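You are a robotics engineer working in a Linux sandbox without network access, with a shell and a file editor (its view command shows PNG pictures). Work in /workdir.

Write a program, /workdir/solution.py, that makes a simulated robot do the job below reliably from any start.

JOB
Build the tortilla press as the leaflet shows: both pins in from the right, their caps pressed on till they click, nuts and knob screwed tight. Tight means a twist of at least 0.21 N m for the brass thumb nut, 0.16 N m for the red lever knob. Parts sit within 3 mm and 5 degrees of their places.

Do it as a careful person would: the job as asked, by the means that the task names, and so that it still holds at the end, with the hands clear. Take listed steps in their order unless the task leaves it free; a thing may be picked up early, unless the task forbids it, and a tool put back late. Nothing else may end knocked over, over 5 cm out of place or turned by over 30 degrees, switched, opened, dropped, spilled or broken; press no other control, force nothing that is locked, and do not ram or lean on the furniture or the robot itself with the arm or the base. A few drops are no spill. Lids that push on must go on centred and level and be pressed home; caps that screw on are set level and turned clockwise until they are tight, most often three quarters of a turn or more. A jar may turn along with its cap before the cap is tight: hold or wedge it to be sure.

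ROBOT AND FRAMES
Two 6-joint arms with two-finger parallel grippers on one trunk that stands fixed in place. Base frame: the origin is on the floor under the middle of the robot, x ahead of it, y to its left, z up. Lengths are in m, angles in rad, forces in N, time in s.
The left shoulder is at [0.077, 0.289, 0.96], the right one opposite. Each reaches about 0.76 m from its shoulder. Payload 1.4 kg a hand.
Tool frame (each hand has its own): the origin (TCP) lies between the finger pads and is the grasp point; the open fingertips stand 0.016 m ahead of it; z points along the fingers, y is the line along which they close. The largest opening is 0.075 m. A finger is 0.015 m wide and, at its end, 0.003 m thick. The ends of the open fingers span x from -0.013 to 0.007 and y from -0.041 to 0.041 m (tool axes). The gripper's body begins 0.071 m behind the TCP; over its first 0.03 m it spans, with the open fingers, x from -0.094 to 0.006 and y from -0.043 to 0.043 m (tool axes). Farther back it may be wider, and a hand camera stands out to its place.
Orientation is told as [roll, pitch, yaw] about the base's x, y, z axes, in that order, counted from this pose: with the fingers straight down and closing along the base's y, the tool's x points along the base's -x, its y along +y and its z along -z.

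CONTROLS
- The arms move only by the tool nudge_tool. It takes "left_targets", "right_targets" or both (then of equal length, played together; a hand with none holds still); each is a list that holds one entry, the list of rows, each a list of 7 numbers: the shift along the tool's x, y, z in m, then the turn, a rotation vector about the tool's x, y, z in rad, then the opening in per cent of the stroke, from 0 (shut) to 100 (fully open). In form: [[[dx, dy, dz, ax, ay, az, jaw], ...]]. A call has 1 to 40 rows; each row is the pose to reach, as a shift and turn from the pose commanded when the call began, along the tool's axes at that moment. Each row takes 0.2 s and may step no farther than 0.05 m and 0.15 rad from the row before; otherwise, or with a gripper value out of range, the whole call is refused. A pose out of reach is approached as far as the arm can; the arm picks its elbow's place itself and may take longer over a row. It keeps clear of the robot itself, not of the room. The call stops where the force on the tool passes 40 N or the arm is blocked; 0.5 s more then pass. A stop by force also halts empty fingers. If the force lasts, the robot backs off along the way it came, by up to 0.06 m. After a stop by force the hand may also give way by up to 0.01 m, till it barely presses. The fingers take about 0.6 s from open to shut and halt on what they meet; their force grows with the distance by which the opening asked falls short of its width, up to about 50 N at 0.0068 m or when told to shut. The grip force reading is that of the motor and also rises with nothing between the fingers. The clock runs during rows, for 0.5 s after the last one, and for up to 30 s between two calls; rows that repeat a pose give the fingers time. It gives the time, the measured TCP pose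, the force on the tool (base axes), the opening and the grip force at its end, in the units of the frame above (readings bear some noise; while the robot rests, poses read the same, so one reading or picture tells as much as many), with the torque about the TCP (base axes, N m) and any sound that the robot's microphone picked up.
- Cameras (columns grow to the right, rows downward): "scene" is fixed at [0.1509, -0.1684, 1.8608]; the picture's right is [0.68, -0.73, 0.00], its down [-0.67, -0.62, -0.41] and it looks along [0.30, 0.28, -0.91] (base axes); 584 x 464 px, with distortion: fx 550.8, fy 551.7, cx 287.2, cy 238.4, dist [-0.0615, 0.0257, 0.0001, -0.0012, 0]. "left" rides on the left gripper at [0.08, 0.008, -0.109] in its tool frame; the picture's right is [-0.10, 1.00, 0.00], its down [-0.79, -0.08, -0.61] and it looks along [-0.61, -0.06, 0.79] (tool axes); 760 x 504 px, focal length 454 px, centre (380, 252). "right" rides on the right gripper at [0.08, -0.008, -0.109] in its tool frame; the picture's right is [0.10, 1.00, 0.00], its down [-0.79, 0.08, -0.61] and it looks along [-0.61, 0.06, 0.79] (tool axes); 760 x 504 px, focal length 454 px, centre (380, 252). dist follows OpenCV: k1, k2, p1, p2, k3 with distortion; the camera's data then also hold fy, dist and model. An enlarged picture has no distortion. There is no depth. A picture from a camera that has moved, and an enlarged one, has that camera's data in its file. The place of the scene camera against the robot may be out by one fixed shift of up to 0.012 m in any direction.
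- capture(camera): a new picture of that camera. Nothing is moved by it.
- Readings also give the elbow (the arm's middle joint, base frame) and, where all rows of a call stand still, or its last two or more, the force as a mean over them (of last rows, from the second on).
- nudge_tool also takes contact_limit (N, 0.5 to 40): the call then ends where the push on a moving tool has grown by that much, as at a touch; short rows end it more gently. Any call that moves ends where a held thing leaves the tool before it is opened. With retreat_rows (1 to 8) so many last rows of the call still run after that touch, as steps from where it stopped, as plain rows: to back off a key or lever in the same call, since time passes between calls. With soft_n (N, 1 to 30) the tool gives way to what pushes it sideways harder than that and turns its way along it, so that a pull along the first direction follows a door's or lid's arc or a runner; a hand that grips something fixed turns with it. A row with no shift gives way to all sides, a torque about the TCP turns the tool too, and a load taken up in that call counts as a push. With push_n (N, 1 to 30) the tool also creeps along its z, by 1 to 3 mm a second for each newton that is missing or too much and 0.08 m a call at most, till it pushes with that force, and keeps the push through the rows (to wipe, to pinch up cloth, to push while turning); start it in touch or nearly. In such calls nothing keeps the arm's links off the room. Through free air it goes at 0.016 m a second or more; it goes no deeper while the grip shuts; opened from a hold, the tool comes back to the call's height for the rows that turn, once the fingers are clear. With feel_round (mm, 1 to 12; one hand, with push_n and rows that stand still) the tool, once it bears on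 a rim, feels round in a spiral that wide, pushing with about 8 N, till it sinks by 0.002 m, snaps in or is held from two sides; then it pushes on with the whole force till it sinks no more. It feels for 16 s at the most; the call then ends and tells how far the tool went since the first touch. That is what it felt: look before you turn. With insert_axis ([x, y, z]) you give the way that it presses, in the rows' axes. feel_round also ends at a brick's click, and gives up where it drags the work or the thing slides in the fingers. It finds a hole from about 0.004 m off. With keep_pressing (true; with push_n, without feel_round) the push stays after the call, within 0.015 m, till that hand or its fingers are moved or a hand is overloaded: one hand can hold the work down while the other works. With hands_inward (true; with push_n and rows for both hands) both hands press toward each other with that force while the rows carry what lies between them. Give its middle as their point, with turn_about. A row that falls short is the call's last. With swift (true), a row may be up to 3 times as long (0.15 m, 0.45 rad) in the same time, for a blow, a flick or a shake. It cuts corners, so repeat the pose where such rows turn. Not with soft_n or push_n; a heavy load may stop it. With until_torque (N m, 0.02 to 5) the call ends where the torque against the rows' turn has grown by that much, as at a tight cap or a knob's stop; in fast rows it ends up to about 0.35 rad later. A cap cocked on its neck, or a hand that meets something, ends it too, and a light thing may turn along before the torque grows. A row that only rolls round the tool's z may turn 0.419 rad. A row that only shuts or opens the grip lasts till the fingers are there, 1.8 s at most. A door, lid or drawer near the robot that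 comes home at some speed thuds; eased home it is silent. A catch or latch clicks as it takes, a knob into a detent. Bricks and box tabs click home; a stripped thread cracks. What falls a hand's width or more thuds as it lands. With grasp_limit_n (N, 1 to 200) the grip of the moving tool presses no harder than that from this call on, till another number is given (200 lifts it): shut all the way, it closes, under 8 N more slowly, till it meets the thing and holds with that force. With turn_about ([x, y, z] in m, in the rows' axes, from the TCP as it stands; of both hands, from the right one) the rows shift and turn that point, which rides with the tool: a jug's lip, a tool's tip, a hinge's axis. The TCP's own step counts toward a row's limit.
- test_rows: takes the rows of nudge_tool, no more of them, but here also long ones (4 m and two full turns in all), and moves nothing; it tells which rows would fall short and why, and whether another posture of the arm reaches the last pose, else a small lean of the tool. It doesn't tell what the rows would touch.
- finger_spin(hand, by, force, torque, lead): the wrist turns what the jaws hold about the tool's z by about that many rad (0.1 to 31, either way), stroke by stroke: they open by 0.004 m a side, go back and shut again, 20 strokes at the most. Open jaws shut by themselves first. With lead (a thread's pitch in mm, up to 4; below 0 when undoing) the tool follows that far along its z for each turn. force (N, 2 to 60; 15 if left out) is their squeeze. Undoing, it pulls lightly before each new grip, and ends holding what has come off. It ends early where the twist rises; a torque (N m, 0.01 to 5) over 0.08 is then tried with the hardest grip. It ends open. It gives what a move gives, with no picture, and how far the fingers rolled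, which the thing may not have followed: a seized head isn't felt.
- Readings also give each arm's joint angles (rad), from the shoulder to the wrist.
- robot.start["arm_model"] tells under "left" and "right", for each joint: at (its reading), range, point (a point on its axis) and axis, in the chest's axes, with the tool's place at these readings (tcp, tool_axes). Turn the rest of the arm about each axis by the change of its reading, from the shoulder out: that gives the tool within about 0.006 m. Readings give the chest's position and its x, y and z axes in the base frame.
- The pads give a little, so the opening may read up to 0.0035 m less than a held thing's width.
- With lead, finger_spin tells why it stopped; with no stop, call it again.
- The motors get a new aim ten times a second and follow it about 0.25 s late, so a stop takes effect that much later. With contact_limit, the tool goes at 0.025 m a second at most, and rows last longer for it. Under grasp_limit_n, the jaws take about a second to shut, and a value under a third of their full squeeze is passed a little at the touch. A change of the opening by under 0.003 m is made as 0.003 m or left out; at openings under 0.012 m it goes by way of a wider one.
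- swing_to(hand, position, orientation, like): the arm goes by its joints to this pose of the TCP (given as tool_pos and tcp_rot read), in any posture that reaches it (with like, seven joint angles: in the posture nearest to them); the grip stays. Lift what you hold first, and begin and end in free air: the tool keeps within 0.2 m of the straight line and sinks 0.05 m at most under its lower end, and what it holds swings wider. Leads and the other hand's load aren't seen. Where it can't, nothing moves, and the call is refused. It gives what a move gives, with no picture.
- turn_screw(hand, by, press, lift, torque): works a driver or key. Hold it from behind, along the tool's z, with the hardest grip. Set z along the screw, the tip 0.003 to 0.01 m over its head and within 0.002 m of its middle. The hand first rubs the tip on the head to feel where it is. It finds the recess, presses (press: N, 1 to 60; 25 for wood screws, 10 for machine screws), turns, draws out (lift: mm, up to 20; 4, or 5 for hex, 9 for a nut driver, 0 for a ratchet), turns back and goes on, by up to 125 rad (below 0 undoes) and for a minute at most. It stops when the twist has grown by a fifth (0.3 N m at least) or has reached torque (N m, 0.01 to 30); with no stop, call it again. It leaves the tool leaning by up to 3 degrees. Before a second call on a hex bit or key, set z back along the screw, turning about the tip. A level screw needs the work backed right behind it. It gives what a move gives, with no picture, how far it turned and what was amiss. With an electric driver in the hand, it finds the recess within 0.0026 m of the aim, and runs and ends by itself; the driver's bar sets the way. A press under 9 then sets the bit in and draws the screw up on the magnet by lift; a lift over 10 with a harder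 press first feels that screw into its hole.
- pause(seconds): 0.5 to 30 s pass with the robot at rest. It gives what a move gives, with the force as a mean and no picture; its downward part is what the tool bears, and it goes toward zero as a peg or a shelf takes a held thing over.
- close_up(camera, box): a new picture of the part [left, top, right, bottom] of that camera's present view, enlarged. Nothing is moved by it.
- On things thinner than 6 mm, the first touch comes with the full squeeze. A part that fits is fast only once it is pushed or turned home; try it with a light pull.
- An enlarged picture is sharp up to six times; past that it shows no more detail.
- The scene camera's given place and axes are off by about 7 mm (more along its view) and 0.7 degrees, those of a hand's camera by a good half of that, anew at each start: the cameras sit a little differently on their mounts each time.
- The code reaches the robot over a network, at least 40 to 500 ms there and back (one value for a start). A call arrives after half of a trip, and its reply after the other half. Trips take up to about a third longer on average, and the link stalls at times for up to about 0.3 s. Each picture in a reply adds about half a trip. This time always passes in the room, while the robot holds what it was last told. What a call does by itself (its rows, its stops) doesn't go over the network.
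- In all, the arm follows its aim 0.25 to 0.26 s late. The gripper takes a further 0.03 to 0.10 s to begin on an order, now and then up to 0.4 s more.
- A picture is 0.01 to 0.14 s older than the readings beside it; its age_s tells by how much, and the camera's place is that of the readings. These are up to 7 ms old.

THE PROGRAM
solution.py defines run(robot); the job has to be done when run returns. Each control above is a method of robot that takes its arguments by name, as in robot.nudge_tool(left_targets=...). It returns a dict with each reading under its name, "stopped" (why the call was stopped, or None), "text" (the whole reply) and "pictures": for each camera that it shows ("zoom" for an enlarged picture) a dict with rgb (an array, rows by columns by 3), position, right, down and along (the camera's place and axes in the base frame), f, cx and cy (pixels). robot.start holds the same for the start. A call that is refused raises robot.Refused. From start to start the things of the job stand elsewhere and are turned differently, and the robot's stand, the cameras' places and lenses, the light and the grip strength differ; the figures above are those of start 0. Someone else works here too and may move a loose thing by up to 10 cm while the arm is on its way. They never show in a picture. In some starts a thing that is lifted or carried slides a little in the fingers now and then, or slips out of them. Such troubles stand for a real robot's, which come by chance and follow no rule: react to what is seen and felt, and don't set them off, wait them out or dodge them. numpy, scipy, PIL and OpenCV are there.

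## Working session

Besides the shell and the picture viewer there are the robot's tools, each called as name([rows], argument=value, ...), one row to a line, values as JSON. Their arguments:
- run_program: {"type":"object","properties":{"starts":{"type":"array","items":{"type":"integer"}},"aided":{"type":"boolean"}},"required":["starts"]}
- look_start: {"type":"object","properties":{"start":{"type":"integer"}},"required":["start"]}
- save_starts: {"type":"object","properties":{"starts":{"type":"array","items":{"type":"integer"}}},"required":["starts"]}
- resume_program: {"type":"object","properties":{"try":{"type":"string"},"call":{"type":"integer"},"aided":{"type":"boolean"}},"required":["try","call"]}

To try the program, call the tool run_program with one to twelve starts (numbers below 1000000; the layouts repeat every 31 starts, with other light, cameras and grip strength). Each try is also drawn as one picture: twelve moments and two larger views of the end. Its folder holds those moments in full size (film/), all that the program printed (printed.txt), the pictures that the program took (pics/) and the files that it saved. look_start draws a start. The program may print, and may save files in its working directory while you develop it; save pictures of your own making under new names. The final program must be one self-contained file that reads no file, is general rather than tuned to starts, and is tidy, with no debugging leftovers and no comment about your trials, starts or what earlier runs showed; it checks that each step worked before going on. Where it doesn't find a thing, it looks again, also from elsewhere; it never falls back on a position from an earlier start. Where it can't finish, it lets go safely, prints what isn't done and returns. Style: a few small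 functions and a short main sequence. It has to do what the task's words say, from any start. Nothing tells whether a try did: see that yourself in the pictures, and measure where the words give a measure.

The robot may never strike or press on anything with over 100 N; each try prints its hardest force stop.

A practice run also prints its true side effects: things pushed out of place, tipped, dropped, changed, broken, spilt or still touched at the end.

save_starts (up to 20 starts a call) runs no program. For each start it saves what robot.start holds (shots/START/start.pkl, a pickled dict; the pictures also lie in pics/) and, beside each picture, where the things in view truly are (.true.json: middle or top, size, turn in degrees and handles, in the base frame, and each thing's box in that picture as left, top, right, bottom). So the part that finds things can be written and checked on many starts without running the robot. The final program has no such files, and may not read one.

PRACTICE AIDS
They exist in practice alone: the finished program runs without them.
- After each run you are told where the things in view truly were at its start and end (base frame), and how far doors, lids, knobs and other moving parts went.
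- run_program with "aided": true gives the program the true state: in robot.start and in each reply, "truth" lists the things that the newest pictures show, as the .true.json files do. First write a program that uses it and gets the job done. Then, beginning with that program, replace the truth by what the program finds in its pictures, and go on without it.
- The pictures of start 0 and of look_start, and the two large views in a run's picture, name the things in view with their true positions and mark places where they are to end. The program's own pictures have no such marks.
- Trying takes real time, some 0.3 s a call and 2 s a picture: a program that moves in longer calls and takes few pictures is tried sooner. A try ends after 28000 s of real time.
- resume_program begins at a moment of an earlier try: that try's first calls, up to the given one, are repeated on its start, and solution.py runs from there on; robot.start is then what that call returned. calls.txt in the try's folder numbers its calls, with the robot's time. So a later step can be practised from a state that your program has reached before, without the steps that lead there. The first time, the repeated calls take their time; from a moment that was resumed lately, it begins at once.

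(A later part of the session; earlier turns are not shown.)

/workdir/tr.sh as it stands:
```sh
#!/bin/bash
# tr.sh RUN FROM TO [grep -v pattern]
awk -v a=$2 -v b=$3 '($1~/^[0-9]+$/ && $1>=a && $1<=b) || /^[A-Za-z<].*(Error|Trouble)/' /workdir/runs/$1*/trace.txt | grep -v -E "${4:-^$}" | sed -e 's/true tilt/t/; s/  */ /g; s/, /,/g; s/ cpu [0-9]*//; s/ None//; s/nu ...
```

run_program(starts=[28,29,30,47,56,49,57,94,97,102,104,105])

```text
start 28: the program ran to its end; ended at 5198 s after 1727 calls; force stops 0; side effects: none; picture: runs/034_start28/film.png
truly, at the start (base frame, m): press base middle [0.497, 0.18, 0.772], turned -95.0 degrees; pressing plate middle [0.537, 0.399, 0.774], turned -91.0 degrees; pressure block middle [0.329, 0.403, 0.757], turned 146.0 degrees; lever fork middle [0.58, -0.078, 0.795], turned -78.0 degrees; press lever middle [0.497, 0.54, 0.768], turned -91.0 degrees; long pin middle [0.51, -0.082, 0.764], turned -4.0 degrees; short pin middle [0.454, -0.018, 0.764], turned -4.0 degrees; red pin cap middle [0.447, -0.107, 0.757], turned 176.0 degrees; red pin cap middle [0.444, -0.162, 0.757], turned 176.0 degrees; brass thumb nut middle [0.323, 0.049, 0.753], turned 89.0 degrees; brass thumb nut middle [0.395, -0.07, 0.758], turned -5.0 degrees; red lever knob middle [0.357, -0.133, 0.765], turned -44.0 degrees; black prep board middle [0.495, -0.08, 0.752], turned -94.0 degrees; blue prep board middle [0.495, 0.445, 0.744], turned -91.0 degrees
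truly, at the end (base frame, m): press base middle [0.497, 0.18, 0.772], turned -95.0 degrees; pressing plate middle [0.519, 0.179, 0.796], turned -94.0 degrees; pressure block middle [0.531, 0.178, 0.821], turned 85.0 degrees; lever fork middle [0.395, 0.189, 0.817], turned -95.0 degrees; press lever middle [0.514, 0.178, 0.852], turned -95.0 degrees; long pin middle [0.6, 0.171, 0.781], turned 176.0 degrees; short pin middle [0.396, 0.187, 0.844], turned 175.0 degrees; red pin cap middle [0.399, 0.23, 0.844], turned 175.0 degrees; red pin cap middle [0.608, 0.27, 0.781], turned 176.0 degrees; brass thumb nut middle [0.39, 0.121, 0.792], turned -52.0 degrees; brass thumb nut middle [0.401, 0.257, 0.792], turned -55.0 degrees; red lever knob middle [0.623, 0.169, 0.879], turned 141.0 degrees; blue prep board middle [0.495, 0.445, 0.744], turned -91.0 degrees; red peg middle [0.41, -0.665, 0.748], turned -6.0 degrees; green peg middle [0.415, -0.72, 0.748], turned 5.0 degrees; pink peg middle [0.4, -0.775, 0.748], turned -2.0 degrees
first cap: the first cap sits badly in the fingers
first nut: the second nut could not be brought to another place
first nut: the second nut could not be brought to another place
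first nut: the second nut could not be brought to another place
first nut: the second nut could not be brought to another place
first nut: the second nut could not be brought to another place
knob: the left arm was stopped
knob: the knob is not where it was
knob: the knob is not where it was
calls 1727 time 5198.4 cpu 1007

start 29: the program ran to its end; ended at 4451 s after 1543 calls; force stops 0; side effects: none; picture: runs/034_start29/film.png
truly, at the start (base frame, m): press base middle [0.417, 0.186, 0.772], turned -88.0 degrees; pressing plate middle [0.443, 0.421, 0.774], turned -88.0 degrees; pressure block middle [0.257, 0.322, 0.759], turned -77.0 degrees; lever fork middle [0.464, -0.023, 0.795], turned 89.0 degrees; press lever middle [0.395, 0.559, 0.768], turned -88.0 degrees; long pin middle [0.415, -0.081, 0.764], turned 0.0 degrees; short pin middle [0.355, -0.021, 0.764], turned 0.0 degrees; red pin cap middle [0.354, -0.11, 0.757], turned 180.0 degrees; red pin cap middle [0.354, -0.165, 0.757], turned 180.0 degrees; brass thumb nut middle [0.246, 0.083, 0.75], turned 112.0 degrees; brass thumb nut middle [0.231, -0.038, 0.75], turned -177.0 degrees; red lever knob middle [0.254, -0.171, 0.765], turned 49.0 degrees; black prep board middle [0.4, -0.08, 0.752], turned -90.0 degrees; blue prep board middle [0.398, 0.464, 0.744], turned -88.0 degrees; press leaflet middle [0.692, 0.205, 0.873], turned -93.0 degrees
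truly, at the end (base frame, m): press base middle [0.417, 0.188, 0.772], turned -89.0 degrees; pressing plate middle [0.439, 0.188, 0.796], turned -89.0 degrees; pressure block middle [0.452, 0.189, 0.821], turned 90.0 degrees; lever fork middle [0.315, 0.186, 0.817], turned -90.0 degrees; press lever middle [0.434, 0.188, 0.852], turned -89.0 degrees; long pin middle [0.52, 0.188, 0.781], turned -179.0 degrees; red pin cap middle [0.519, 0.287, 0.781], turned -179.0 degrees; red pin cap middle [0.316, 0.229, 0.844], turned -179.0 degrees; brass thumb nut middle [0.314, 0.254, 0.792], turned -138.0 degrees; red lever knob middle [0.544, 0.19, 0.879], turned 57.0 degrees; blue prep board middle [0.398, 0.464, 0.744], turned -88.0 degrees; red peg middle [0.31, -0.665, 0.748], turned -6.0 degrees; green peg middle [0.315, -0.72, 0.748], turned 5.0 degrees; blue tin middle [0.46, -0.705, 0.765], turned 90.0 degrees; pink peg middle [0.3, -0.775, 0.748], turned -2.0 degrees
knob: the right arm was stopped
knob: the knob is not where it was
knob: the fingers missed the knob
knob: the knob is not where it was
knob: the knob is not where it was
knob: the knob is not where it was
knob: the knob is not where it was
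knob: the knob is not where it was
calls 1543 time 4450.9 cpu 499

start 30: the program ran to its end; ended at 5198 s after 1965 calls; force stops 0; side effects: none; picture: runs/034_start30/film.png
truly, at the start (base frame, m): press base middle [0.529, 0.066, 0.772], turned -89.0 degrees; pressing plate middle [0.536, 0.271, 0.774], turned -89.0 degrees; pressure block middle [0.327, 0.216, 0.757], turned -157.0 degrees; lever fork middle [0.571, -0.227, 0.795], turned 81.0 degrees; press lever middle [0.491, 0.411, 0.768], turned -89.0 degrees; long pin middle [0.515, -0.244, 0.764], turned -5.0 degrees; short pin middle [0.46, -0.179, 0.764], turned -5.0 degrees; red pin cap middle [0.451, -0.268, 0.757], turned 175.0 degrees; red pin cap middle [0.446, -0.323, 0.757], turned 175.0 degrees; brass thumb nut middle [0.413, -0.094, 0.752], turned -59.0 degrees; brass thumb nut middle [0.37, -0.169, 0.758], turned -95.0 degrees; red lever knob middle [0.377, -0.276, 0.765], turned 111.0 degrees; blue prep board middle [0.492, 0.316, 0.744], turned -89.0 degrees; black prep board middle [0.499, -0.242, 0.752], turned -95.0 degrees; red peg middle [0.41, -0.815, 0.748], turned -6.0 degrees
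truly, at the end (base frame, m): press base middle [0.526, 0.07, 0.772], turned -90.0 degrees; pressing plate middle [0.548, 0.071, 0.796], turned -90.0 degrees; pressure block middle [0.561, 0.07, 0.821], turned -92.0 degrees; lever fork middle [0.424, 0.07, 0.817], turned -90.0 degrees; press lever middle [0.542, 0.071, 0.852], turned -90.0 degrees; long pin middle [0.629, 0.067, 0.781], turned 180.0 degrees; short pin middle [0.424, 0.069, 0.844], turned 180.0 degrees; red pin cap middle [0.424, 0.113, 0.844], turned 180.0 degrees; red pin cap middle [0.63, 0.166, 0.781], turned 180.0 degrees; brass thumb nut middle [0.424, 0.002, 0.792], turned -155.0 degrees; brass thumb nut middle [0.424, 0.138, 0.792], turned 82.0 degrees; red lever knob middle [0.651, 0.071, 0.879], turned -159.0 degrees; blue prep board middle [0.492, 0.316, 0.744], turned -89.0 degrees
plate: the plate is not home
second cap: the fingers missed the second cap
second cap: the second cap does not go into its place
second cap: no grasp brings the second cap to its place
calls 1965 time 5198.0 cpu 622

start 47: the program ran to its end; ended at 3717 s after 1492 calls; force stops 0; side effects: none; picture: runs/034_start47/film.png
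truly, at the start (base frame, m): press base middle [0.532, 0.043, 0.772], turned -86.0 degrees; pressing plate middle [0.542, 0.249, 0.774], turned -91.0 degrees; pressure block middle [0.356, 0.278, 0.759], turned 78.0 degrees; lever fork middle [0.605, -0.22, 0.795], turned -90.0 degrees; press lever middle [0.543, 0.452, 0.763], turned -91.0 degrees; long pin middle [0.515, -0.231, 0.764], turned 0.0 degrees; short pin middle [0.455, -0.171, 0.764], turned 0.0 degrees; red pin cap middle [0.454, -0.26, 0.757], turned 180.0 degrees; red pin cap middle [0.454, -0.315, 0.757], turned 180.0 degrees; brass thumb nut middle [0.352, -0.105, 0.758], turned -107.0 degrees; brass thumb nut middle [0.335, -0.24, 0.75], turned -65.0 degrees; red lever knob middle [0.363, -0.336, 0.765], turned 117.0 degrees; black prep board middle [0.5, -0.23, 0.752], turned -90.0 degrees; blue prep board middle [0.5, 0.294, 0.744], turned -91.0 degrees
truly, at the end (base frame, m): press base middle [0.532, 0.045, 0.772], turned -86.0 degrees; pressing plate middle [0.554, 0.047, 0.796], turned -86.0 degrees; pressure block middle [0.568, 0.048, 0.821], turned -88.0 degrees; lever fork middle [0.43, 0.039, 0.817], turned -86.0 degrees; press lever middle [0.549, 0.047, 0.852], turned -86.0 degrees; long pin middle [0.636, 0.051, 0.781], turned -176.0 degrees; short pin middle [0.431, 0.037, 0.844], turned -176.0 degrees; red pin cap middle [0.428, 0.081, 0.844], turned -176.0 degrees; red pin cap middle [0.629, 0.15, 0.781], turned -176.0 degrees; brass thumb nut middle [0.426, 0.107, 0.792], turned -131.0 degrees; brass thumb nut middle [0.435, -0.029, 0.792], turned -136.0 degrees; red lever knob middle [0.659, 0.054, 0.879], turned -167.0 degrees; blue prep board middle [0.5, 0.294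, 0.744], turned -91.0 degrees
plate: the plate is not home
calls 1492 time 3716.7 cpu 348

start 56: the program ran to its end; ended at 667 s after 314 calls; force stops 0; side effects: press base on the floor; press plate on the floor; picture: runs/034_start56/film.png
truly, at the start (base frame, m): press base middle [0.461, 0.092, 0.772], turned -89.0 degrees; pressing plate middle [0.543, 0.305, 0.774], turned -90.0 degrees; pressure block middle [0.413, 0.308, 0.759], turned -167.0 degrees; lever fork middle [0.603, -0.124, 0.795], turned -78.0 degrees; press lever middle [0.489, 0.477, 0.768], turned -62.0 degrees; long pin middle [0.509, -0.19, 0.764], turned -3.0 degrees; short pin middle [0.452, -0.127, 0.764], turned -3.0 degrees; red pin cap middle [0.447, -0.216, 0.757], turned 177.0 degrees; red pin cap middle [0.444, -0.271, 0.757], turned 177.0 degrees; brass thumb nut middle [0.379, -0.054, 0.758], turned 57.0 degrees; brass thumb nut middle [0.402, -0.193, 0.758], turned -46.0 degrees; red lever knob middle [0.387, -0.293, 0.765], turned -90.0 degrees; black prep board middle [0.494, -0.189, 0.752], turned -93.0 degrees; blue prep board middle [0.5, 0.35, 0.744], turned -90.0 degrees
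truly, at the end (base frame, m): press base middle [0.017, 0.328, 0.047], turned -93.0 degrees; pressing plate middle [-0.005, 0.324, 0.026], turned -96.0 degrees; pressure block middle [0.397, 0.37, 0.759], turned -175.0 degrees; lever fork middle [0.404, 0.098, 0.787], turned -90.0 degrees; press lever middle [0.495, 0.528, 0.768], turned -70.0 degrees; long pin middle [-0.088, 0.286, 0.052], turned -5.0 degrees; short pin middle [0.452, -0.127, 0.764], turned -3.0 degrees; red pin cap middle [0.446, -0.216, 0.757], turned 177.0 degrees; red pin cap middle [0.444, -0.271, 0.757], turned 177.0 degrees; brass thumb nut middle [0.379, -0.054, 0.758], turned 57.0 degrees; brass thumb nut middle [0.402, -0.193, 0.758], turned -46.0 degrees; red lever knob middle [0.39, -0.293, 0.765], turned -28.0 degrees; blue prep board middle [0.489, 0.403, 0.744], turned -98.0 degrees; red peg middle [0.41, -0.765, 0.748], turned -6.0 degrees
long pin: the fork finds nothing to rest on
long pin: the fork finds nothing to rest on
long pin: the fork finds nothing to rest on
long pin: the fork finds nothing to rest on
long pin: the fork finds nothing to rest on
long pin: the fork finds nothing to rest on
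long pin: the fork finds nothing to rest on
long pin: the base was not found
long pin: 0-dimensional array given. Array must be at least two-dimensional
Stopped: the long pin could not be fitted. Not done: long pin, first cap, block, fork, first nut, second nut, lever, short pin, second cap, knob
calls 314 time 666.7 cpu 96

start 49: the program ran to its end; ended at 4366 s after 1494 calls; force stops 0; side effects: none; picture: runs/034_start49/film.png
truly, at the start (base frame, m): press base middle [0.472, 0.08, 0.772], turned -88.0 degrees; pressing plate middle [0.484, 0.305, 0.774], turned -89.0 degrees; pressure block middle [0.316, 0.297, 0.759], turned -109.0 degrees; lever fork middle [0.555, -0.134, 0.795], turned 106.0 degrees; press lever middle [0.472, 0.433, 0.768], turned -91.0 degrees; long pin middle [0.466, -0.181, 0.764], turned 0.0 degrees; short pin middle [0.405, -0.121, 0.764], turned 0.0 degrees; red pin cap middle [0.404, -0.21, 0.757], turned 180.0 degrees; red pin cap middle [0.404, -0.265, 0.757], turned 180.0 degrees; brass thumb nut middle [0.352, -0.041, 0.75], turned 12.0 degrees; brass thumb nut middle [0.278, -0.119, 0.752], turned 99.0 degrees; red lever knob middle [0.316, -0.227, 0.765], turned 41.0 degrees; black prep board middle [0.45, -0.18, 0.752], turned -90.0 degrees; blue prep board middle [0.44, 0.349, 0.744], turned -89.0 degrees; press leaflet middle [0.75, 0.134, 0.873], turned -96.0 degrees
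truly, at the end (base frame, m): press base middle [0.468, 0.077, 0.772], turned -89.0 degrees; pressing plate middle [0.49, 0.078, 0.796], turned -89.0 degrees; pressure block middle [0.504, 0.078, 0.821], turned 90.0 degrees; lever fork middle [0.366, 0.075, 0.817], turned -89.0 degrees; press lever middle [0.486, 0.078, 0.852], turned -89.0 degrees; long pin middle [0.572, 0.077, 0.781], turned -179.0 degrees; short pin middle [0.367, 0.074, 0.844], turned 1.0 degrees; red pin cap middle [0.571, 0.176, 0.781], turned 1.0 degrees; red pin cap middle [0.366, 0.117, 0.844], turned 1.0 degrees; brass thumb nut middle [0.368, 0.008, 0.792], turned -12.0 degrees; brass thumb nut middle [0.366, 0.144, 0.792], turned 149.0 degrees; red lever knob middle [0.595, 0.079, 0.879], turned -130.0 degrees; blue prep board middle [0.44, 0.349, 0.744], turned -89.0 degrees; red peg middle [0.36, -0.765, 0.748], turned -6.0 degrees
calls 1494 time 4366.0 cpu 399

start 57: the program ran to its end; ended at 4103 s after 1481 calls; force stops 0; side effects: none; picture: runs/034_start57/film.png
truly, at the start (base frame, m): press base middle [0.51, 0.08, 0.772], turned -90.0 degrees; pressing plate middle [0.536, 0.278, 0.774], turned -79.0 degrees; pressure block middle [0.373, 0.248, 0.759], turned 142.0 degrees; lever fork middle [0.601, -0.146, 0.795], turned -118.0 degrees; press lever middle [0.501, 0.438, 0.768], turned -96.0 degrees; long pin middle [0.515, -0.181, 0.764], turned 0.0 degrees; short pin middle [0.455, -0.121, 0.764], turned 0.0 degrees; red pin cap middle [0.454, -0.21, 0.757], turned 180.0 degrees; red pin cap middle [0.454, -0.265, 0.757], turned 180.0 degrees; brass thumb nut middle [0.345, 0.032, 0.75], turned -151.0 degrees; brass thumb nut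 middle [0.386, -0.133, 0.758], turned 176.0 degrees; red lever knob middle [0.336, -0.283, 0.757], turned -113.0 degrees; black prep board middle [0.5, -0.18, 0.752], turned -90.0 degrees; blue prep board middle [0.49, 0.344, 0.744], turned -96.0 degrees
truly, at the end (base frame, m): press base middle [0.51, 0.081, 0.772], turned -90.0 degrees; pressing plate middle [0.532, 0.08, 0.796], turned -90.0 degrees; pressure block middle [0.546, 0.08, 0.821], turned 88.0 degrees; lever fork middle [0.408, 0.08, 0.817], turned -90.0 degrees; press lever middle [0.528, 0.081, 0.852], turned -90.0 degrees; long pin middle [0.614, 0.079, 0.781], turned -180.0 degrees; short pin middle [0.409, 0.08, 0.844], turned 180.0 degrees; red pin cap middle [0.409, 0.124, 0.844], turned 180.0 degrees; red pin cap middle [0.613, 0.178, 0.781], turned -180.0 degrees; brass thumb nut middle [0.408, 0.013, 0.792], turned -155.0 degrees; brass thumb nut middle [0.409, 0.149, 0.792], turned 136.0 degrees; red lever knob middle [0.637, 0.082, 0.879], turned -179.0 degrees; blue prep board middle [0.49, 0.344, 0.744], turned -96.0 degrees; red peg middle [0.41, -0.765, 0.748], turned -6.0 degrees
long pin: the long pin is not where it was
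second nut: the fingers have lost the second nut
calls 1481 time 4103.1 cpu 306

start 94: the program ran to its end; ended at 3988 s after 1548 calls; force stops 0; side effects: none; picture: runs/034_start94/film.png
truly, at the start (base frame, m): press base middle [0.455, 0.063, 0.772], turned 89.0 degrees; pressing plate middle [0.457, 0.271, 0.774], turned -90.0 degrees; pressure block middle [0.313, 0.328, 0.759], turned -172.0 degrees; lever fork middle [0.555, -0.17, 0.795], turned -90.0 degrees; press lever middle [0.435, 0.448, 0.768], turned -89.0 degrees; long pin middle [0.465, -0.181, 0.764], turned 0.0 degrees; short pin middle [0.405, -0.121, 0.764], turned 0.0 degrees; red pin cap middle [0.404, -0.21, 0.757], turned 180.0 degrees; red pin cap middle [0.404, -0.265, 0.757], turned 180.0 degrees; brass thumb nut middle [0.288, 0.023, 0.75], turned 159.0 degrees; brass thumb nut middle [0.359, -0.065, 0.758], turned 118.0 degrees; red lever knob middle [0.334, -0.228, 0.765], turned 103.0 degrees; black prep board middle [0.45, -0.18, 0.752], turned -90.0 degrees; blue prep board middle [0.436, 0.353, 0.744], turned -89.0 degrees
truly, at the end (base frame, m): press base middle [0.452, 0.066, 0.772], turned 91.0 degrees; pressing plate middle [0.431, 0.067, 0.796], turned 91.0 degrees; pressure block middle [0.419, 0.066, 0.821], turned -90.0 degrees; lever fork middle [0.553, 0.067, 0.817], turned 91.0 degrees; press lever middle [0.435, 0.066, 0.852], turned 91.0 degrees; long pin middle [0.35, 0.065, 0.781], turned -179.0 degrees; short pin middle [0.553, 0.069, 0.844], turned 2.0 degrees; red pin cap middle [0.351, -0.034, 0.781], turned 1.0 degrees; red pin cap middle [0.554, 0.025, 0.844], turned -178.0 degrees; brass thumb nut middle [0.553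, 0.136, 0.792], turned -158.0 degrees; brass thumb nut middle [0.555, 0.0, 0.792], turned 101.0 degrees; red lever knob middle [0.325, 0.064, 0.879], turned -93.0 degrees; blue prep board middle [0.436, 0.353, 0.744], turned -89.0 degrees; red peg middle [0.36, -0.765, 0.748], turned -6.0 degrees
long pin: the long pin could not be made out
calls 1548 time 3988.3 cpu 370

start 97: the program ran to its end; ended at 3251 s after 1240 calls; force stops 0; side effects: none; picture: runs/034_start97/film.png
truly, at the start (base frame, m): press base middle [0.449, 0.119, 0.772], turned -94.0 degrees; pressing plate middle [0.494, 0.352, 0.774], turned -91.0 degrees; pressure block middle [0.335, 0.36, 0.759], turned 8.0 degrees; lever fork middle [0.587, -0.125, 0.795], turned -90.0 degrees; press lever middle [0.454, 0.493, 0.768], turned -91.0 degrees; long pin middle [0.465, -0.131, 0.764], turned 0.0 degrees; short pin middle [0.405, -0.071, 0.764], turned 0.0 degrees; red pin cap middle [0.404, -0.16, 0.757], turned 180.0 degrees; red pin cap middle [0.404, -0.215, 0.757], turned 180.0 degrees; brass thumb nut middle [0.306, -0.034, 0.758], turned -144.0 degrees; brass thumb nut middle [0.331, -0.094, 0.758], turned -147.0 degrees; red lever knob middle [0.327, -0.205, 0.765], turned 45.0 degrees; black prep board middle [0.45, -0.13, 0.752], turned -90.0 degrees; blue prep board middle [0.451, 0.398, 0.744], turned -91.0 degrees
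truly, at the end (base frame, m): press base middle [0.449, 0.118, 0.772], turned -94.0 degrees; pressing plate middle [0.471, 0.117, 0.796], turned -94.0 degrees; pressure block middle [0.484, 0.116, 0.821], turned -95.0 degrees; lever fork middle [0.348, 0.125, 0.817], turned -93.0 degrees; press lever middle [0.465, 0.118, 0.852], turned -93.0 degrees; long pin middle [0.552, 0.111, 0.781], turned 176.0 degrees; short pin middle [0.347, 0.123, 0.844], turned 177.0 degrees; red pin cap middle [0.35, 0.167, 0.844], turned 177.0 degrees; red pin cap middle [0.559, 0.209, 0.781], turned 176.0 degrees; brass thumb nut middle [0.353, 0.193, 0.792], turned -174.0 degrees; brass thumb nut middle [0.344, 0.057, 0.792], turned 166.0 degrees; red lever knob middle [0.575, 0.111, 0.879], turned -163.0 degrees; blue prep board middle [0.451, 0.398, 0.744], turned -91.0 degrees; red peg middle [0.36, -0.715, 0.748], turned -6.0 degrees; green peg middle [0.365, -0.77, 0.748], turned 5.0 degrees
calls 1240 time 3250.9 cpu 241

start 102: the program ran to its end; ended at 3539 s after 1405 calls; force stops 0; side effects: none; picture: runs/034_start102/film.png
truly, at the start (base frame, m): press base middle [0.51, 0.158, 0.772], turned -90.0 degrees; pressing plate middle [0.542, 0.383, 0.774], turned -89.0 degrees; pressure block middle [0.394, 0.385, 0.759], turned 174.0 degrees; lever fork middle [0.587, -0.061, 0.795], turned 96.0 degrees; press lever middle [0.496, 0.522, 0.768], turned -89.0 degrees; long pin middle [0.515, -0.131, 0.764], turned 0.0 degrees; short pin middle [0.455, -0.071, 0.764], turned 0.0 degrees; red pin cap middle [0.454, -0.16, 0.757], turned 180.0 degrees; red pin cap middle [0.454, -0.215, 0.757], turned 180.0 degrees; brass thumb nut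 middle [0.338, 0.045, 0.75], turned -104.0 degrees; brass thumb nut middle [0.358, -0.113, 0.758], turned -169.0 degrees; red lever knob middle [0.37, -0.174, 0.765], turned 36.0 degrees; blue prep board middle [0.498, 0.427, 0.744], turned -89.0 degrees; red peg middle [0.41, -0.715, 0.748], turned -6.0 degrees; black prep board middle [0.5, -0.13, 0.752], turned -90.0 degrees; green peg middle [0.415, -0.77, 0.748], turned 5.0 degrees
truly, at the end (base frame, m): press base middle [0.51, 0.159, 0.772], turned -90.0 degrees; pressing plate middle [0.532, 0.159, 0.796], turned -90.0 degrees; pressure block middle [0.545, 0.159, 0.821], turned 87.0 degrees; lever fork middle [0.408, 0.16, 0.817], turned -91.0 degrees; press lever middle [0.525, 0.158, 0.852], turned -91.0 degrees; long pin middle [0.613, 0.156, 0.781], turned 180.0 degrees; short pin middle [0.407, 0.157, 0.844], turned 179.0 degrees; red pin cap middle [0.408, 0.201, 0.844], turned 179.0 degrees; red pin cap middle [0.614, 0.254, 0.781], turned 180.0 degrees; brass thumb nut middle [0.408, 0.092, 0.792], turned -132.0 degrees; brass thumb nut middle [0.409, 0.228, 0.792], turned 173.0 degrees; red lever knob middle [0.634, 0.156, 0.879], turned 137.0 degrees; blue prep board middle [0.498, 0.427, 0.744], turned -89.0 degrees; red peg middle [0.41, -0.715, 0.748], turned -6.0 degrees
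block: the left arm was stopped
calls 1405 time 3539.0 cpu 314

start 104: the program ran to its end; ended at 3500 s after 1475 calls; force stops 0; side effects: none; picture: runs/034_start104/film.png
truly, at the start (base frame, m): press base middle [0.489, 0.187, 0.772], turned -89.0 degrees; pressing plate middle [0.548, 0.406, 0.774], turned -92.0 degrees; pressure block middle [0.401, 0.434, 0.759], turned 38.0 degrees; lever fork middle [0.575, -0.008, 0.795], turned -78.0 degrees; press lever middle [0.474, 0.615, 0.764], turned -97.0 degrees; long pin middle [0.515, -0.081, 0.764], turned 0.0 degrees; short pin middle [0.455, -0.021, 0.764], turned 0.0 degrees; red pin cap middle [0.454, -0.11, 0.757], turned 180.0 degrees; red pin cap middle [0.454, -0.165, 0.757], turned 180.0 degrees; brass thumb nut middle [0.327, 0.005, 0.753], turned 94.0 degrees; brass thumb nut middle [0.369, -0.069, 0.758], turned -15.0 degrees; red lever knob middle [0.395, -0.129, 0.765], turned 4.0 degrees; black prep board middle [0.5, -0.08, 0.752], turned -90.0 degrees; blue prep board middle [0.506, 0.452, 0.744], turned -92.0 degrees
truly, at the end (base frame, m): press base middle [0.489, 0.188, 0.772], turned -89.0 degrees; pressing plate middle [0.51, 0.188, 0.796], turned -89.0 degrees; pressure block middle [0.523, 0.189, 0.821], turned 92.0 degrees; lever fork middle [0.387, 0.186, 0.817], turned -89.0 degrees; press lever middle [0.506, 0.186, 0.852], turned -90.0 degrees; long pin middle [0.592, 0.187, 0.781], turned -179.0 degrees; short pin middle [0.387, 0.185, 0.844], turned -179.0 degrees; red pin cap middle [0.387, 0.229, 0.844], turned -179.0 degrees; red pin cap middle [0.59, 0.285, 0.781], turned 1.0 degrees; brass thumb nut middle [0.389, 0.118,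 0.792], turned -138.0 degrees; brass thumb nut middle [0.386, 0.254, 0.792], turned -47.0 degrees; red lever knob middle [0.616, 0.187, 0.879], turned 149.0 degrees; blue prep board middle [0.506, 0.452, 0.744], turned -92.0 degrees; red peg middle [0.41, -0.665, 0.748], turned -6.0 degrees; green peg middle [0.415, -0.72, 0.748], turned 5.0 degrees; pink peg middle [0.4, -0.775, 0.748], turned -2.0 degrees
second nut: the second nut sits badly in the fingers
lever: the lever is not home
calls 1475 time 3500.1 cpu 352

start 105: the program ran to its end; ended at 3751 s after 1342 calls; force stops 0; side effects: none; picture: runs/034_start105/film.png
truly, at the start (base frame, m): press base middle [0.401, 0.043, 0.772], turned -90.0 degrees; pressing plate middle [0.454, 0.277, 0.774], turned -91.0 degrees; pressure block middle [0.266, 0.251, 0.759], turned -83.0 degrees; lever fork middle [0.505, -0.22, 0.795], turned -90.0 degrees; press lever middle [0.386, 0.424, 0.768], turned -100.0 degrees; long pin middle [0.415, -0.231, 0.764], turned 0.0 degrees; short pin middle [0.355, -0.171, 0.764], turned 0.0 degrees; red pin cap middle [0.354, -0.26, 0.757], turned 180.0 degrees; red pin cap middle [0.354, -0.315, 0.757], turned 180.0 degrees; brass thumb nut middle [0.327, -0.09, 0.75], turned -132.0 degrees; brass thumb nut middle [0.298, -0.157, 0.758], turned -111.0 degrees; red lever knob middle [0.258, -0.325, 0.765], turned 118.0 degrees; black prep board middle [0.4, -0.23, 0.752], turned -90.0 degrees; blue prep board middle [0.411, 0.323, 0.744], turned -91.0 degrees; press leaflet middle [0.697, 0.056, 0.873], turned -93.0 degrees
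truly, at the end (base frame, m): press base middle [0.402, 0.044, 0.772], turned -91.0 degrees; pressing plate middle [0.424, 0.044, 0.796], turned -91.0 degrees; pressure block middle [0.437, 0.044, 0.821], turned -93.0 degrees; lever fork middle [0.3, 0.045, 0.817], turned -90.0 degrees; press lever middle [0.419, 0.043, 0.852], turned -91.0 degrees; red pin cap middle [0.3, 0.088, 0.844], turned 180.0 degrees; red pin cap middle [0.507, 0.141, 0.781], turned 179.0 degrees; brass thumb nut middle [0.301, 0.113, 0.792], turned -178.0 degrees; red lever knob middle [0.528, 0.042, 0.879], turned -141.0 degrees; blue prep board middle [0.411, 0.323, 0.744], turned -91.0 degrees; black prep board middle [0.4, -0.23, 0.752], turned -90.0 degrees; striped tortilla cloth middle [0.58, 0.558, 0.758], its own corners [[0.686, 0.522, 0.744], [0.635, 0.602, 0.747], [0.532, 0.531, 0.748], [0.618, 0.554, 0.762]], 19% lying open
calls 1342 time 3750.5 cpu 282
```

```bash
cd /workdir && W=190 ./tr.sh 034_start56 70 215 | head -260
```

```text
 70 171.6 . l 36 w55.8 g0.1 F[0.5,0.45,0.33] T[0.02,0.04,0.02] 
 71 177.1 . r 22 w75.0 g0.1 F[-0.83,0.07,-0.01] T[0.02,-0.03,0.01] 
 72 177.1 > recheck right long pin
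 72 177.1 < recheck False
 72 177.1 > way_round right long pin
 72 177.1 < way_round 1.342
 72 177.1 see r long pin n327 sh0.77 m0.50 [ 3.0 3.4 -3.3] [-0.6 1.0 -0.0] 
 72 177.1 > park left
 73 184.2 . r 26 w75.0 g0.2 F[1.11,-0.2,-0.21] T[-0.01,0.03,-0.02] 
 74 184.2 see r base n526 sh0.73 m0.57 [ 2.5 0.2 -1.6] [-0.2 0.1 -0.0] 
 74 184.2 > recheck right long pin
 74 184.2 < recheck False
 74 184.2 > way_round right long pin
 74 184.2 < way_round 0.7728
 74 184.2 see r long pin n318 sh0.77 m0.56 [ -1.8 6.9 -14.6] [-0.6 -0.2 0.0] 
 74 184.2 < inspect True
 74 184.2 > make_room long pin [,,,]
 74 184.2 > plan_fetch long pin [station(right)]
 74 184.2 < plan_fetch [[[station(right),station(right)],]]
 74 184.2 < make_room [[[station(right),station(right)],]]
 74 184.2 > pick_up long pin station(right)
 74 184.2 > take_hold right long pin
 74 184.2 > park left
 75 188.6 . r 11 w23.6 g0.1 F[-0.55,-0.16,0.49] T[-0.05,0.02,0.03] 
 76 188.6 see r base n291 sh0.73 m0.57 [1.2 1.2 2.2] [ 0.1 -0.3 0.0] 
 76 188.6 see r plate n172 sh0.79 m0.56 [-0.0 0.7 -0.7] [0.1 0.0 0.0] 
 76 188.6 see r long pin n292 sh0.77 m0.58 [-7.4 -5.0 7.9] [ 1.0 -1.4 -0.0] 
 77 190.0 . r 2 w23.6 g0.0 F[1.0,-0.3,-0.2] T[-0.05,-0.01,-0.02] 
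 78 190.9 . r 2 w23.6 g0.1 F[1.4,-0.9,-0.9] T[0.0,-0.03,0.04] 
 78 190.9 settled 1.2
 79 190.9 see r base n260 sh0.72 m0.55 [1.4 0.3 1.4] [ 0.1 -0.3 -0.0] 
 79 190.9 see r plate n143 sh0.78 m0.56 [-0.1 0.1 0.0] [-0.1 -0.0 0.0] 
 79 190.9 see r long pin n283 sh0.77 m0.53 [-0.5 -0.1 0.1] [ 0.0 -0.1 0.0] 
 80 192.3 . r 2 w23.6 g0.1 F[0.9,0.3,0.8] T[0.0,-0.01,0.0] 
 80 192.3 settled 1.0
 81 193.7 . r 4 w6.9 g58.0 F[1.21,-0.45,1.06] T[-0.04,0.04,0.0] 
 82 195.1 . r 4 w6.9 g57.9 F[1.3,0.1,-1.7] T[0.03,-0.02,-0.02] 
 83 196.4 . r 4 w6.9 g57.9 F[-1.0,0.0,-1.1] T[-0.03,-0.02,0.01] 
 83 196.4 < fetch station(right)
 83 196.4 > carry station(right)
 84 196.4 see r base n456 sh0.75 m0.57 [1.5 0.2 0.3] [-0.1 -0.1 -0.0] 
 84 196.4 see r plate n188 sh0.79 m0.55 [-0.0 0.4 -0.4] [-0.0 0.1 -0.0] 
 84 196.4 see r long pin n134 sh0.73 m0.55 [-0.6 -1.0 -3.7] [ 0.6 0.5 -0.0] 
 85 206.1 . r 37 w6.9 g57.9 F[-1.06,-0.23,-0.26] T[-0.03,0.01,-0.02] 
 85 206.1 < carry
 85 206.1 > peck right seat of long pin
 85 206.1 > align right seat of long pin 2
 86 206.1 see r base n101 sh0.73 m0.60 [ 2.4 -0.4 -0.2] [-0.1 0.2 -0.3] 
 86 206.1 see r plate n38 sh0.73 m0.49 [ 0.7 0.7 -0.3] [-0.0 -0.0 -0.1] 
 86 206.1 see r long pin n135 sh0.72 m0.54 [ 2.2 -0.0 -4.9] [ 0.3 2.0 -0.0] 
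 86 206.1 > watch right seat of long pin
 87 215.8 . l 36 w55.8 g0.0 F[-0.86,0.3,0.15] T[0.01,0.0,-0.01] 
 88 215.8 see l base n79 sh0.79 m0.69 [-2.3 -1.8 0.9] [-0.3 0.3 -0.1] 
 88 215.8 see l plate n405 sh0.76 m0.56 [0.1 0.6 0.2] [ 0.1 -0.1 0.0] 
 88 215.8 see l long pin n247 sh0.73 m0.60 [-2.6 -0.4 2.8] [ 0.2 -0.5 -0.0] 
 88 215.8 < watch [base,plate,long pin] offset [ -4.9 -0.8 121.0] turn [-0.1 1.0 0.1]
 89 217.1 . r 2 w6.9 g58.5 F[-1.3,-0.6,-1.1] T[0.03,0.05,0.01] 
 89 217.1 settled 0.9
 89 217.1 > watch right seat of long pin
 90 227.2 . l 40 w55.8 g0.1 F[0.8,0.1,-0.2] T[0.03,0.02,-0.03] 
 91 228.0 . l 1 w55.8 g0.1 F[0.62,-0.5,0.18] T[-0.01,0.0,0.01] 
 92 228.0 see l base n206 sh0.67 m0.61 [1.8 1.5 0.8] [ 0.5 -0.3 0.1] 
 92 228.0 see l plate n204 sh0.75 m0.57 [-0.3 0.3 -0.0] [-0.1 0.1 0.0] 
 92 228.0 see l long pin n128 sh0.79 m0.68 [-0.4 0.7 1.2] [-0.5 -0.3 -0.0] 
 92 228.0 < watch [base,plate,long pin] offset [ 0.4 0.4 107.3] turn [-0.1 -0.0 0.0]
 93 229.3 . r 2 w6.9 g57.6 F[-0.3,-0.7,-1.0] T[-0.03,0.02,0.04] 
 93 229.3 settled 0.4
 93 229.3 < align offset [ -0.0 -0.2 106.8] turn [-0.2 -0.0 -0.0]
 94 230.3 . r 2 w6.9 g57.5 F[0.3,-1.6,-0.1] T[0.02,0.0,-0.01] 
 94 230.3 settled 0.8
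 94 230.3 > drive right seat of long pin
 95 231.4 . r 2 w6.9 g58.3 F[0.1,-1.1,0.4] T[0.0,0.0,0.01] 
 96 232.4 . r 2 w6.9 g57.9 F[-1.6,-0.7,-0.5] T[-0.02,0.0,0.01] 
 97 233.3 . r 2 w6.9 g58.0 F[-0.1,-0.7,0.4] T[-0.05,0.03,0.01] 
 98 234.3 . r 2 w6.9 g57.9 F[-1.0,-0.5,-0.1] T[0.0,-0.02,0.0] 
 99 235.3 . r 2 w6.9 g58.0 F[-0.9,0.0,-0.6] T[-0.02,0.01,0.01] 
 100 236.3 . r 2 w6.9 g57.8 F[0.0,-0.1,-1.2] T[0.01,0.03,0.0] 
 101 237.3 . r 2 w6.9 g57.8 F[-0.3,-0.2,-0.1] T[0.03,0.04,0.02] 
 102 238.2 . r 2 w6.9 g57.7 F[-1.9,-1.4,-0.8] T[-0.04,0.02,-0.02] 
 103 239.2 . r 2 w6.9 g57.9 F[-1.2,-0.1,-0.6] T[-0.02,0.0,0.02] 
 104 240.2 . r 2 w6.9 g57.5 F[-0.7,-0.9,-1.3] T[0.0,0.01,0.01] 
 105 241.2 . r 2 w6.9 g58.2 F[-0.4,0.3,-0.1] T[-0.02,-0.02,-0.01] 
 106 242.2 . r 2 w6.9 g57.5 F[-0.9,0.0,-0.3] T[-0.02,0.03,-0.01] 
 107 243.1 . r 2 w6.9 g58.3 F[-1.7,0.0,-0.5] T[-0.04,0.01,0.02] 
 108 244.1 . r 2 w6.9 g57.9 F[-0.1,-0.1,0.0] T[0.0,-0.01,0.04] 
 109 245.1 . r 2 w6.9 g57.9 F[-1.0,-1.1,0.2] T[0.0,0.0,-0.01] 
 110 246.1 . r 2 w6.9 g57.7 F[-0.9,-1.0,0.3] T[-0.02,0.01,0.03] 
 111 247.1 . r 2 w6.9 g57.9 F[-0.9,-0.6,0.5] T[-0.04,0.0,0.0] 
 112 248.0 . r 2 w6.9 g57.6 F[-2.1,-0.4,-0.1] T[-0.01,0.02,0.02] 
 113 249.0 . r 2 w6.9 g58.0 F[-1.5,-1.2,-0.3] T[-0.02,-0.01,0.01] 
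 114 250.0 . r 2 w6.9 g58.4 F[-1.3,-0.4,0.3] T[0.0,-0.04,0.04] 
 114 250.0 < drive True offset [-0.6 -0.1 -0.9] turn [-0.2 0.2 0.2]
 115 250.0 see r base n120 sh0.73 m0.60 [-0.2 0.1 0.6] [ 0.1 0.1 -0.1] 
 115 250.0 see r plate n55 sh0.77 m0.66 [-0.2 -0.5 1.1] [-0.0 0.0 0.0] 
 115 250.0 see r long pin n82 sh0.72 m0.48 [ 0.4 -0.8 -3.0] [ 0.5 0.7 -0.0] 
 115 250.0 < peck offset [ 0.4 -0.2 -1.6] turn [-0.1 -0.1 0.3]
 115 250.0 > let_go right base
 116 251.4 . r 2 w6.9 g58.4 F[0.0,-0.2,0.4] T[0.05,-0.01,0.0] 
 117 252.8 . r 4 w23.8 g0.0 F[-0.65,-0.32,0.11] T[0.01,0.01,-0.04] 
 118 254.4 . r 5 w23.8 g0.0 F[0.7,0.0,-0.6] T[-0.03,0.04,-0.04] 
 118 254.4 < place_part offset [ 1.1 0.6 -1.5] turn [ 0.0 -0.3 0.3]
 118 254.4 > regrasp seat of long pin [right]
 118 254.4 > make_room long pin []
 118 254.4 > fetch fork
 118 254.4 > locate fork
 118 254.4 > inspect fork
 118 254.4 > park left
 119 263.1 . l 34 w55.8 g0.2 F[-0.1,-0.19,-0.52] T[0.0,-0.01,-0.02] 
 120 268.0 . r 18 w23.8 g0.0 F[-0.32,-0.44,-0.71] T[0.02,-0.05,0.01] 
 121 268.0 see r base n206 sh0.68 m0.52 [-1.3 0.7 1.2] [-0.0 -0.1 0.3] 
 121 268.0 > recheck right fork
 121 268.0 < recheck False
 121 268.0 > way_round right fork
 121 268.0 < way_round 1.555
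 121 268.0 see r fork n487 sh0.78 m0.67 [ 1.9 4.1 -2.9] [ 0.8 0.1 -0.2] 
 121 268.0 > park left
 122 277.1 . r 35 w23.8 g0.0 F[-0.01,0.43,-0.13] T[0.02,0.0,0.04] 
 123 277.1 see r base n26 sh0.72 m0.44 [ 2.1 -0.5 1.4] [-0.1 -0.4 -0.1] 
 123 277.1 > recheck right fork
 123 277.1 < recheck False
 123 277.1 > way_round right fork
 123 277.1 < way_round 0.7559
 123 277.1 see r fork n460 sh0.78 m0.65 [-0.7 0.8 -0.0] [0.1 0.3 0.1] 
 123 277.1 < inspect True
 123 277.1 > plan_fetch fork
 123 277.1 < plan_fetch [[[station(right),station(right)],]]
 123 277.1 > pick_up fork station(right)
 123 277.1 > take_hold right fork
 123 277.1 > park left
 124 282.8 . r 20 w74.8 g0.1 F[1.43,0.61,0.0] T[-0.01,0.01,0.0] 
 125 282.8 see r base n65 sh0.72 m0.62 [0.8 0.2 0.6] [ 0.1 -0.1 -0.1] 
 125 282.8 see r fork n271 sh0.77 m0.67 [ 0.2 -0.4 0.1] [-0.2 0.1 -0.0] 
 126 284.3 . r 3 w74.8 g0.1 F[-1.7,-0.3,0.2] T[0.0,0.02,-0.04] 
 127 285.3 . r 2 w74.8 g0.1 F[-2.1,-0.9,1.0] T[-0.01,0.01,-0.05] 
 127 285.3 settled 1.3
 128 285.3 see r base n28 sh0.64 m0.44 [-0.8 0.2 -0.2] [-0.0 0.1 0.1] 
 128 285.3 see r fork n277 sh0.77 m0.67 [ 0.9 0.7 -0.1] [-0.1 -0.1 -0.0] 
 129 286.5 . r 2 w74.8 g0.0 F[-1.0,0.1,-0.4] T[0.04,0.02,-0.02] 
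 129 286.5 settled 1.2
 130 287.9 . r 4 w59.7 g57.5 F[-1.98,-0.46,-0.01] T[0.03,-0.02,-0.02] 
 131 289.1 . r 3 w59.7 g58.5 F[0.2,-0.8,-2.4] T[-0.03,-0.05,0.02] 
 132 290.5 . r 4 w59.7 g57.9 F[2.4,1.5,-7.1] T[-0.37,-0.28,-0.15] 
 132 290.5 < fetch station(right)
 132 290.5 > put_down station(right)
 132 290.5 > carry station(right)
 133 290.5 see r fork n329 sh0.77 m0.68 [0.0 0.2 0.2] [-0.1 0.2 -0.1] 
 134 296.9 . r 23 w59.7 g58.2 F[-1.56,-1.47,-1.2] T[0.0,-0.02,0.05] heard: thud,thud
 134 296.9 < carry
 135 296.9 NOT r base n70 sh0.49 m0.24 [0.4 8.1 4.5] [ 0.9 -0.4 0.6] 
 135 296.9 see r fork n351 sh0.78 m0.75 [ 3.4 -0.3 -0.4] [-0.3 -2.4 -0.2] 
 136 298.5 . r 3 w59.7 g57.8 F[-1.1,-1.8,-1.2] T[0.01,-0.03,-0.01] 
 136 298.5 settled 1.4
 137 299.9 . r 4 w59.7 g58.1 F[0.3,-0.7,0.0] T[-0.03,0.02,-0.03] 
 138 300.8 . r 2 w59.7 g58.0 F[1.1,1.0,-1.2] T[-0.02,0.04,0.0] 
 139 301.8 . r 2 w59.7 g58.1 F[-0.6,-0.4,-0.4] T[0.0,-0.01,-0.01] 
 140 302.8 . r 2 w59.7 g57.8 F[0.0,-0.1,-0.1] T[-0.02,0.03,0.01] 
 141 303.8 . r 2 w59.7 g58.2 F[0.9,0.0,-0.4] T[-0.01,0.02,0.01] 
 142 304.8 . r 2 w59.7 g57.8 F[0.1,-0.1,-0.7] T[0.01,-0.03,-0.01] 
 143 306.0 . r 3 w59.7 g57.6 F[-0.3,0.0,0.2] T[-0.02,0.02,0.0] 
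 144 307.0 . r 2 w59.7 g57.6 F[-0.2,0.4,-1.2] T[-0.05,0.02,-0.02] 
 145 307.9 . r 2 w59.7 g57.9 F[-0.8,-0.1,-1.4] T[0.02,0.02,0.0] 
 146 309.3 . r 4 w59.7 g57.6 F[-0.5,-0.2,-2.1] T[0.0,0.02,0.02] 
 146 309.3 < put_down TROUBLE the fork finds nothing to rest on
 146 309.3 < make_room TROUBLE the fork finds nothing to rest on
 146 309.3 < regrasp TROUBLE the fork finds nothing to rest on
 146 309.3 < fit_pin TROUBLE the fork finds nothing to rest on
 146 309.3 PRINT long pin: the fork finds nothing to rest on 
 146 309.3 == checkpoint trouble
 146 309.3 > free_hands seat of long pin
 146 309.3 > set_aside right
 146 309.3 > park left
 146 309.3 > put_down station(right)
 146 309.3 > carry station(right)
 147 309.3 NOT r base n124 sh0.31 m0.17 [2.4 8.4 5.8] [ 1.1 -0.6 0.3] 
 147 309.3 NOT r plate n46 sh0.49 m0.22 [-3.4 5.2 0.6] [0.6 0.3 0.5] 
 147 309.3 see r fork n351 sh0.78 m0.75 [ 0.1 -0.0 -0.0] [-0.0 -0.1 -0.0] 
 148 314.8 . r 21 w59.7 g58.1 F[0.63,0.63,-0.88] T[0.01,0.03,-0.04] 
 148 314.8 < carry
 149 314.8 NOT r base n48 sh0.46 m0.30 [-2.2 2.1 -1.8] [0.2 0.4 0.3] 
 149 314.8 see r fork n351 sh0.78 m0.71 [-0.0 -0.0 0.0] [ 0.0 -0.0 0.1] 
 150 316.3 . r 3 w59.7 g58.1 F[0.9,-0.2,-0.7] T[0.01,0.03,0.0] 
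 151 317.3 . r 2 w59.7 g58.4 F[1.2,0.3,-0.4] T[-0.01,0.03,0.01] 
 151 317.3 settled 1.3
 152 318.4 . r 3 w59.7 g57.9 F[0.6,0.7,0.2] T[-0.03,0.03,0.01] 
 153 319.4 . r 2 w59.7 g58.1 F[-0.3,0.4,-1.0] T[0.0,0.02,0.01] 
 154 320.4 . r 2 w59.7 g58.2 F[0.3,0.2,-1.4] T[-0.01,0.0,0.01] 
 155 321.4 . r 2 w59.7 g57.7 F[-0.4,0.2,-1.1] T[0.02,-0.01,0.0] 
 156 322.4 . r 2 w59.7 g58.4 F[-0.3,-0.2,-0.4] T[0.02,0.0,0.0] 
 157 323.4 . r 2 w59.7 g57.8 F[0.4,0.0,0.8] T[-0.01,0.04,0.0] 
 158 324.3 . r 2 w59.7 g58.4 F[0.0,0.0,-0.4] T[-0.03,0.04,0.01] 
 159 325.3 . r 2 w59.7 g57.8 F[0.6,-0.4,-0.6] T[-0.01,0.03,0.02] 
 160 326.3 . r 2 w59.7 g57.9 F[-0.4,-0.2,-0.8] T[-0.02,0.04,0.03] 
 161 327.7 . r 4 w59.7 g58.3 F[-0.1,0.0,-2.4] T[0.0,-0.02,-0.01] 
 161 327.7 < put_down TROUBLE the fork finds nothing to rest on
 161 327.7 < set_aside TROUBLE the fork finds nothing to rest on
 161 327.7 < free_hands TROUBLE the fork finds nothing to rest on
 161 327.7 PRINT long pin: the fork finds nothing to rest on 
 161 327.7 == checkpoint trouble
 161 327.7 > free_hands seat of long pin
 161 327.7 > set_aside right
 161 327.7 > park left
 161 327.7 > put_down station(right)
 161 327.7 > carry station(right)
 162 327.7 NOT r base n53 sh0.33 m0.12 [-1.9 2.3 -1.0] [0.1 0.2 0.4] 
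 162 327.7 see r fork n351 sh0.77 m0.70 [-0.0 0.0 0.0] [ 0.0 -0.0 0.0] 
 163 331.7 . r 14 w59.7 g57.9 F[0.24,0.56,-1.5] T[-0.04,-0.01,0.0] 
 163 331.7 < carry
 164 331.7 NOT r base n38 sh0.32 m0.15 [0.6 2.3 1.2] [ 0.2 -0.1 0.2] 
 164 331.7 see r plate n121 sh0.59 m0.42 [4.5 5.1 6.4] [ 0.8 -0.8 -0.1] 
 164 331.7 see r fork n351 sh0.78 m0.74 [ 0.0 0.0 -0.0] [-0.0 0.1 -0.1] 
 165 333.1 . r 2 w59.7 g58.0 F[0.4,0.0,-1.1] T[0.0,0.04,-0.02] 
 166 334.1 . r 2 w59.7 g58.0 F[-0.4,-0.3,0.0] T[-0.02,0.01,0.01] 
 166 334.1 settled 1.2
 167 335.2 . r 3 w59.7 g58.0 F[0.2,-0.7,-0.7] T[-0.03,0.03,-0.01] 
 168 336.2 . r 2 w59.7 g58.2 F[-0.5,-0.4,-0.2] T[-0.02,0.03,-0.01] 
 169 337.2 . r 2 w59.7 g58.5 F[-0.3,-0.7,-0.8] T[-0.02,0.02,0.01] 
 170 338.2 . r 2 w59.7 g58.5 F[-0.4,-0.1,-1.1] T[-0.03,-0.03,-0.01] 
 171 339.2 . r 2 w59.7 g57.8 F[-0.2,0.1,-0.7] T[0.01,0.02,0.01] 
 172 340.1 . r 2 w59.7 g57.6 F[0.1,-1.2,-0.5] T[0.0,0.04,-0.04] 
 173 341.1 . r 2 w59.7 g57.9 F[-1.1,-0.3,-1.6] T[-0.03,0.02,0.07] 
 174 342.2 . r 2 w59.7 g58.0 F[-0.4,0.5,-0.6] T[0.02,0.01,0.01] 
 175 343.1 . r 2 w59.7 g57.8 F[-0.4,0.6,-0.8] T[0.0,0.02,-0.02] 
 176 344.5 . r 4 w59.7 g58.5 F[0.0,-0.3,-2.1] T[0.03,0.01,-0.01] 
 176 344.5 < put_down TROUBLE the fork finds nothing to rest on
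 176 344.5 < set_aside TROUBLE the fork finds nothing to rest on
 176 344.5 < free_hands TROUBLE the fork finds nothing to rest on
 176 344.5 PRINT long pin: the fork finds nothing to rest on 
 176 344.5 == checkpoint trouble
 176 344.5 > free_hands seat of long pin
 176 344.5 > set_aside right
 176 344.5 > park left
 176 344.5 > put_down station(right)
 176 344.5 > carry station(right)
 177 344.5 NOT r base n36 sh0.38 m0.14 [-0.5 -0.4 -0.7] [-0.0 0.1 -0.1] 
 177 344.5 see r plate n127 sh0.59 m0.38 [0.5 5.8 3.0] [ 0.6 -0.3 0.3] 
 177 344.5 see r fork n351 sh0.78 m0.75 [ 0.1 -0.0 -0.0] [ 0.0 -0.0 0.0] 
 178 348.4 . r 14 w59.7 g57.9 F[-1.0,-1.92,-1.71] T[0.01,0.03,0.0] 
 178 348.4 < carry
 179 348.4 see r base n71 sh0.51 m0.36 [7.3 6.4 7.6] [ 0.9 -1.2 -0.1] 
 179 348.4 NOT r plate n34 sh0.43 m0.07 [ 0.3 -0.0 0.4] [ 0.0 -0.1 -0.0] 
 179 348.4 see r fork n351 sh0.78 m0.72 [-0.0 0.0 0.0] [ 0.0 -0.0 0.1] 
 180 349.7 . r 2 w59.7 g58.3 F[-0.5,0.1,0.0] T[-0.01,0.01,0.07] 
 181 350.7 . r 2 w59.7 g58.1 F[-0.3,-0.7,-1.2] T[0.01,0.03,-0.01] 
 182 351.7 . r 2 w59.7 g58.2 F[1.1,1.1,-0.7] T[-0.01,0.03,0.01] 
 182 351.7 settled 1.3
 183 352.9 . r 3 w59.7 g58.2 F[1.1,0.8,-1.0] T[0.0,0.03,0.0] 
 184 353.9 . r 2 w59.7 g58.0 F[0.1,-1.1,-0.5] T[-0.03,0.02,0.03] 
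 185 354.9 . r 2 w59.7 g57.8 F[0.8,-0.3,0.3] T[0.0,0.01,0.01] 
 186 355.8 . r 2 w59.7 g58.3 F[0.6,-0.1,-0.8] T[-0.04,0.01,0.01] 
 187 356.8 . r 2 w59.7 g58.0 F[0.2,-0.3,-0.2] T[-0.01,0.04,0.02] 
 188 357.8 . r 2 w59.7 g57.6 F[-0.1,0.1,-0.9] T[0.01,0.01,0.04] 
 189 358.8 . r 2 w59.7 g58.4 F[-0.5,-0.1,-1.1] T[-0.03,0.04,-0.01] 
 190 359.7 . r 2 w59.7 g58.2 F[-1.9,-1.6,-0.4] T[0.01,0.02,-0.02] 
 191 360.7 . r 2 w59.7 g57.8 F[0.1,-0.5,-0.7] T[-0.04,0.05,0.0] 
 192 362.1 . r 4 w59.7 g57.6 F[0.5,-0.1,-2.0] T[0.01,0.03,0.03] 
 192 362.1 < put_down TROUBLE the fork finds nothing to rest on
 192 362.1 < set_aside TROUBLE the fork finds nothing to rest on
 192 362.1 < free_hands TROUBLE the fork finds nothing to rest on
 192 362.1 PRINT long pin: the fork finds nothing to rest on 
 192 362.1 == checkpoint trouble
```

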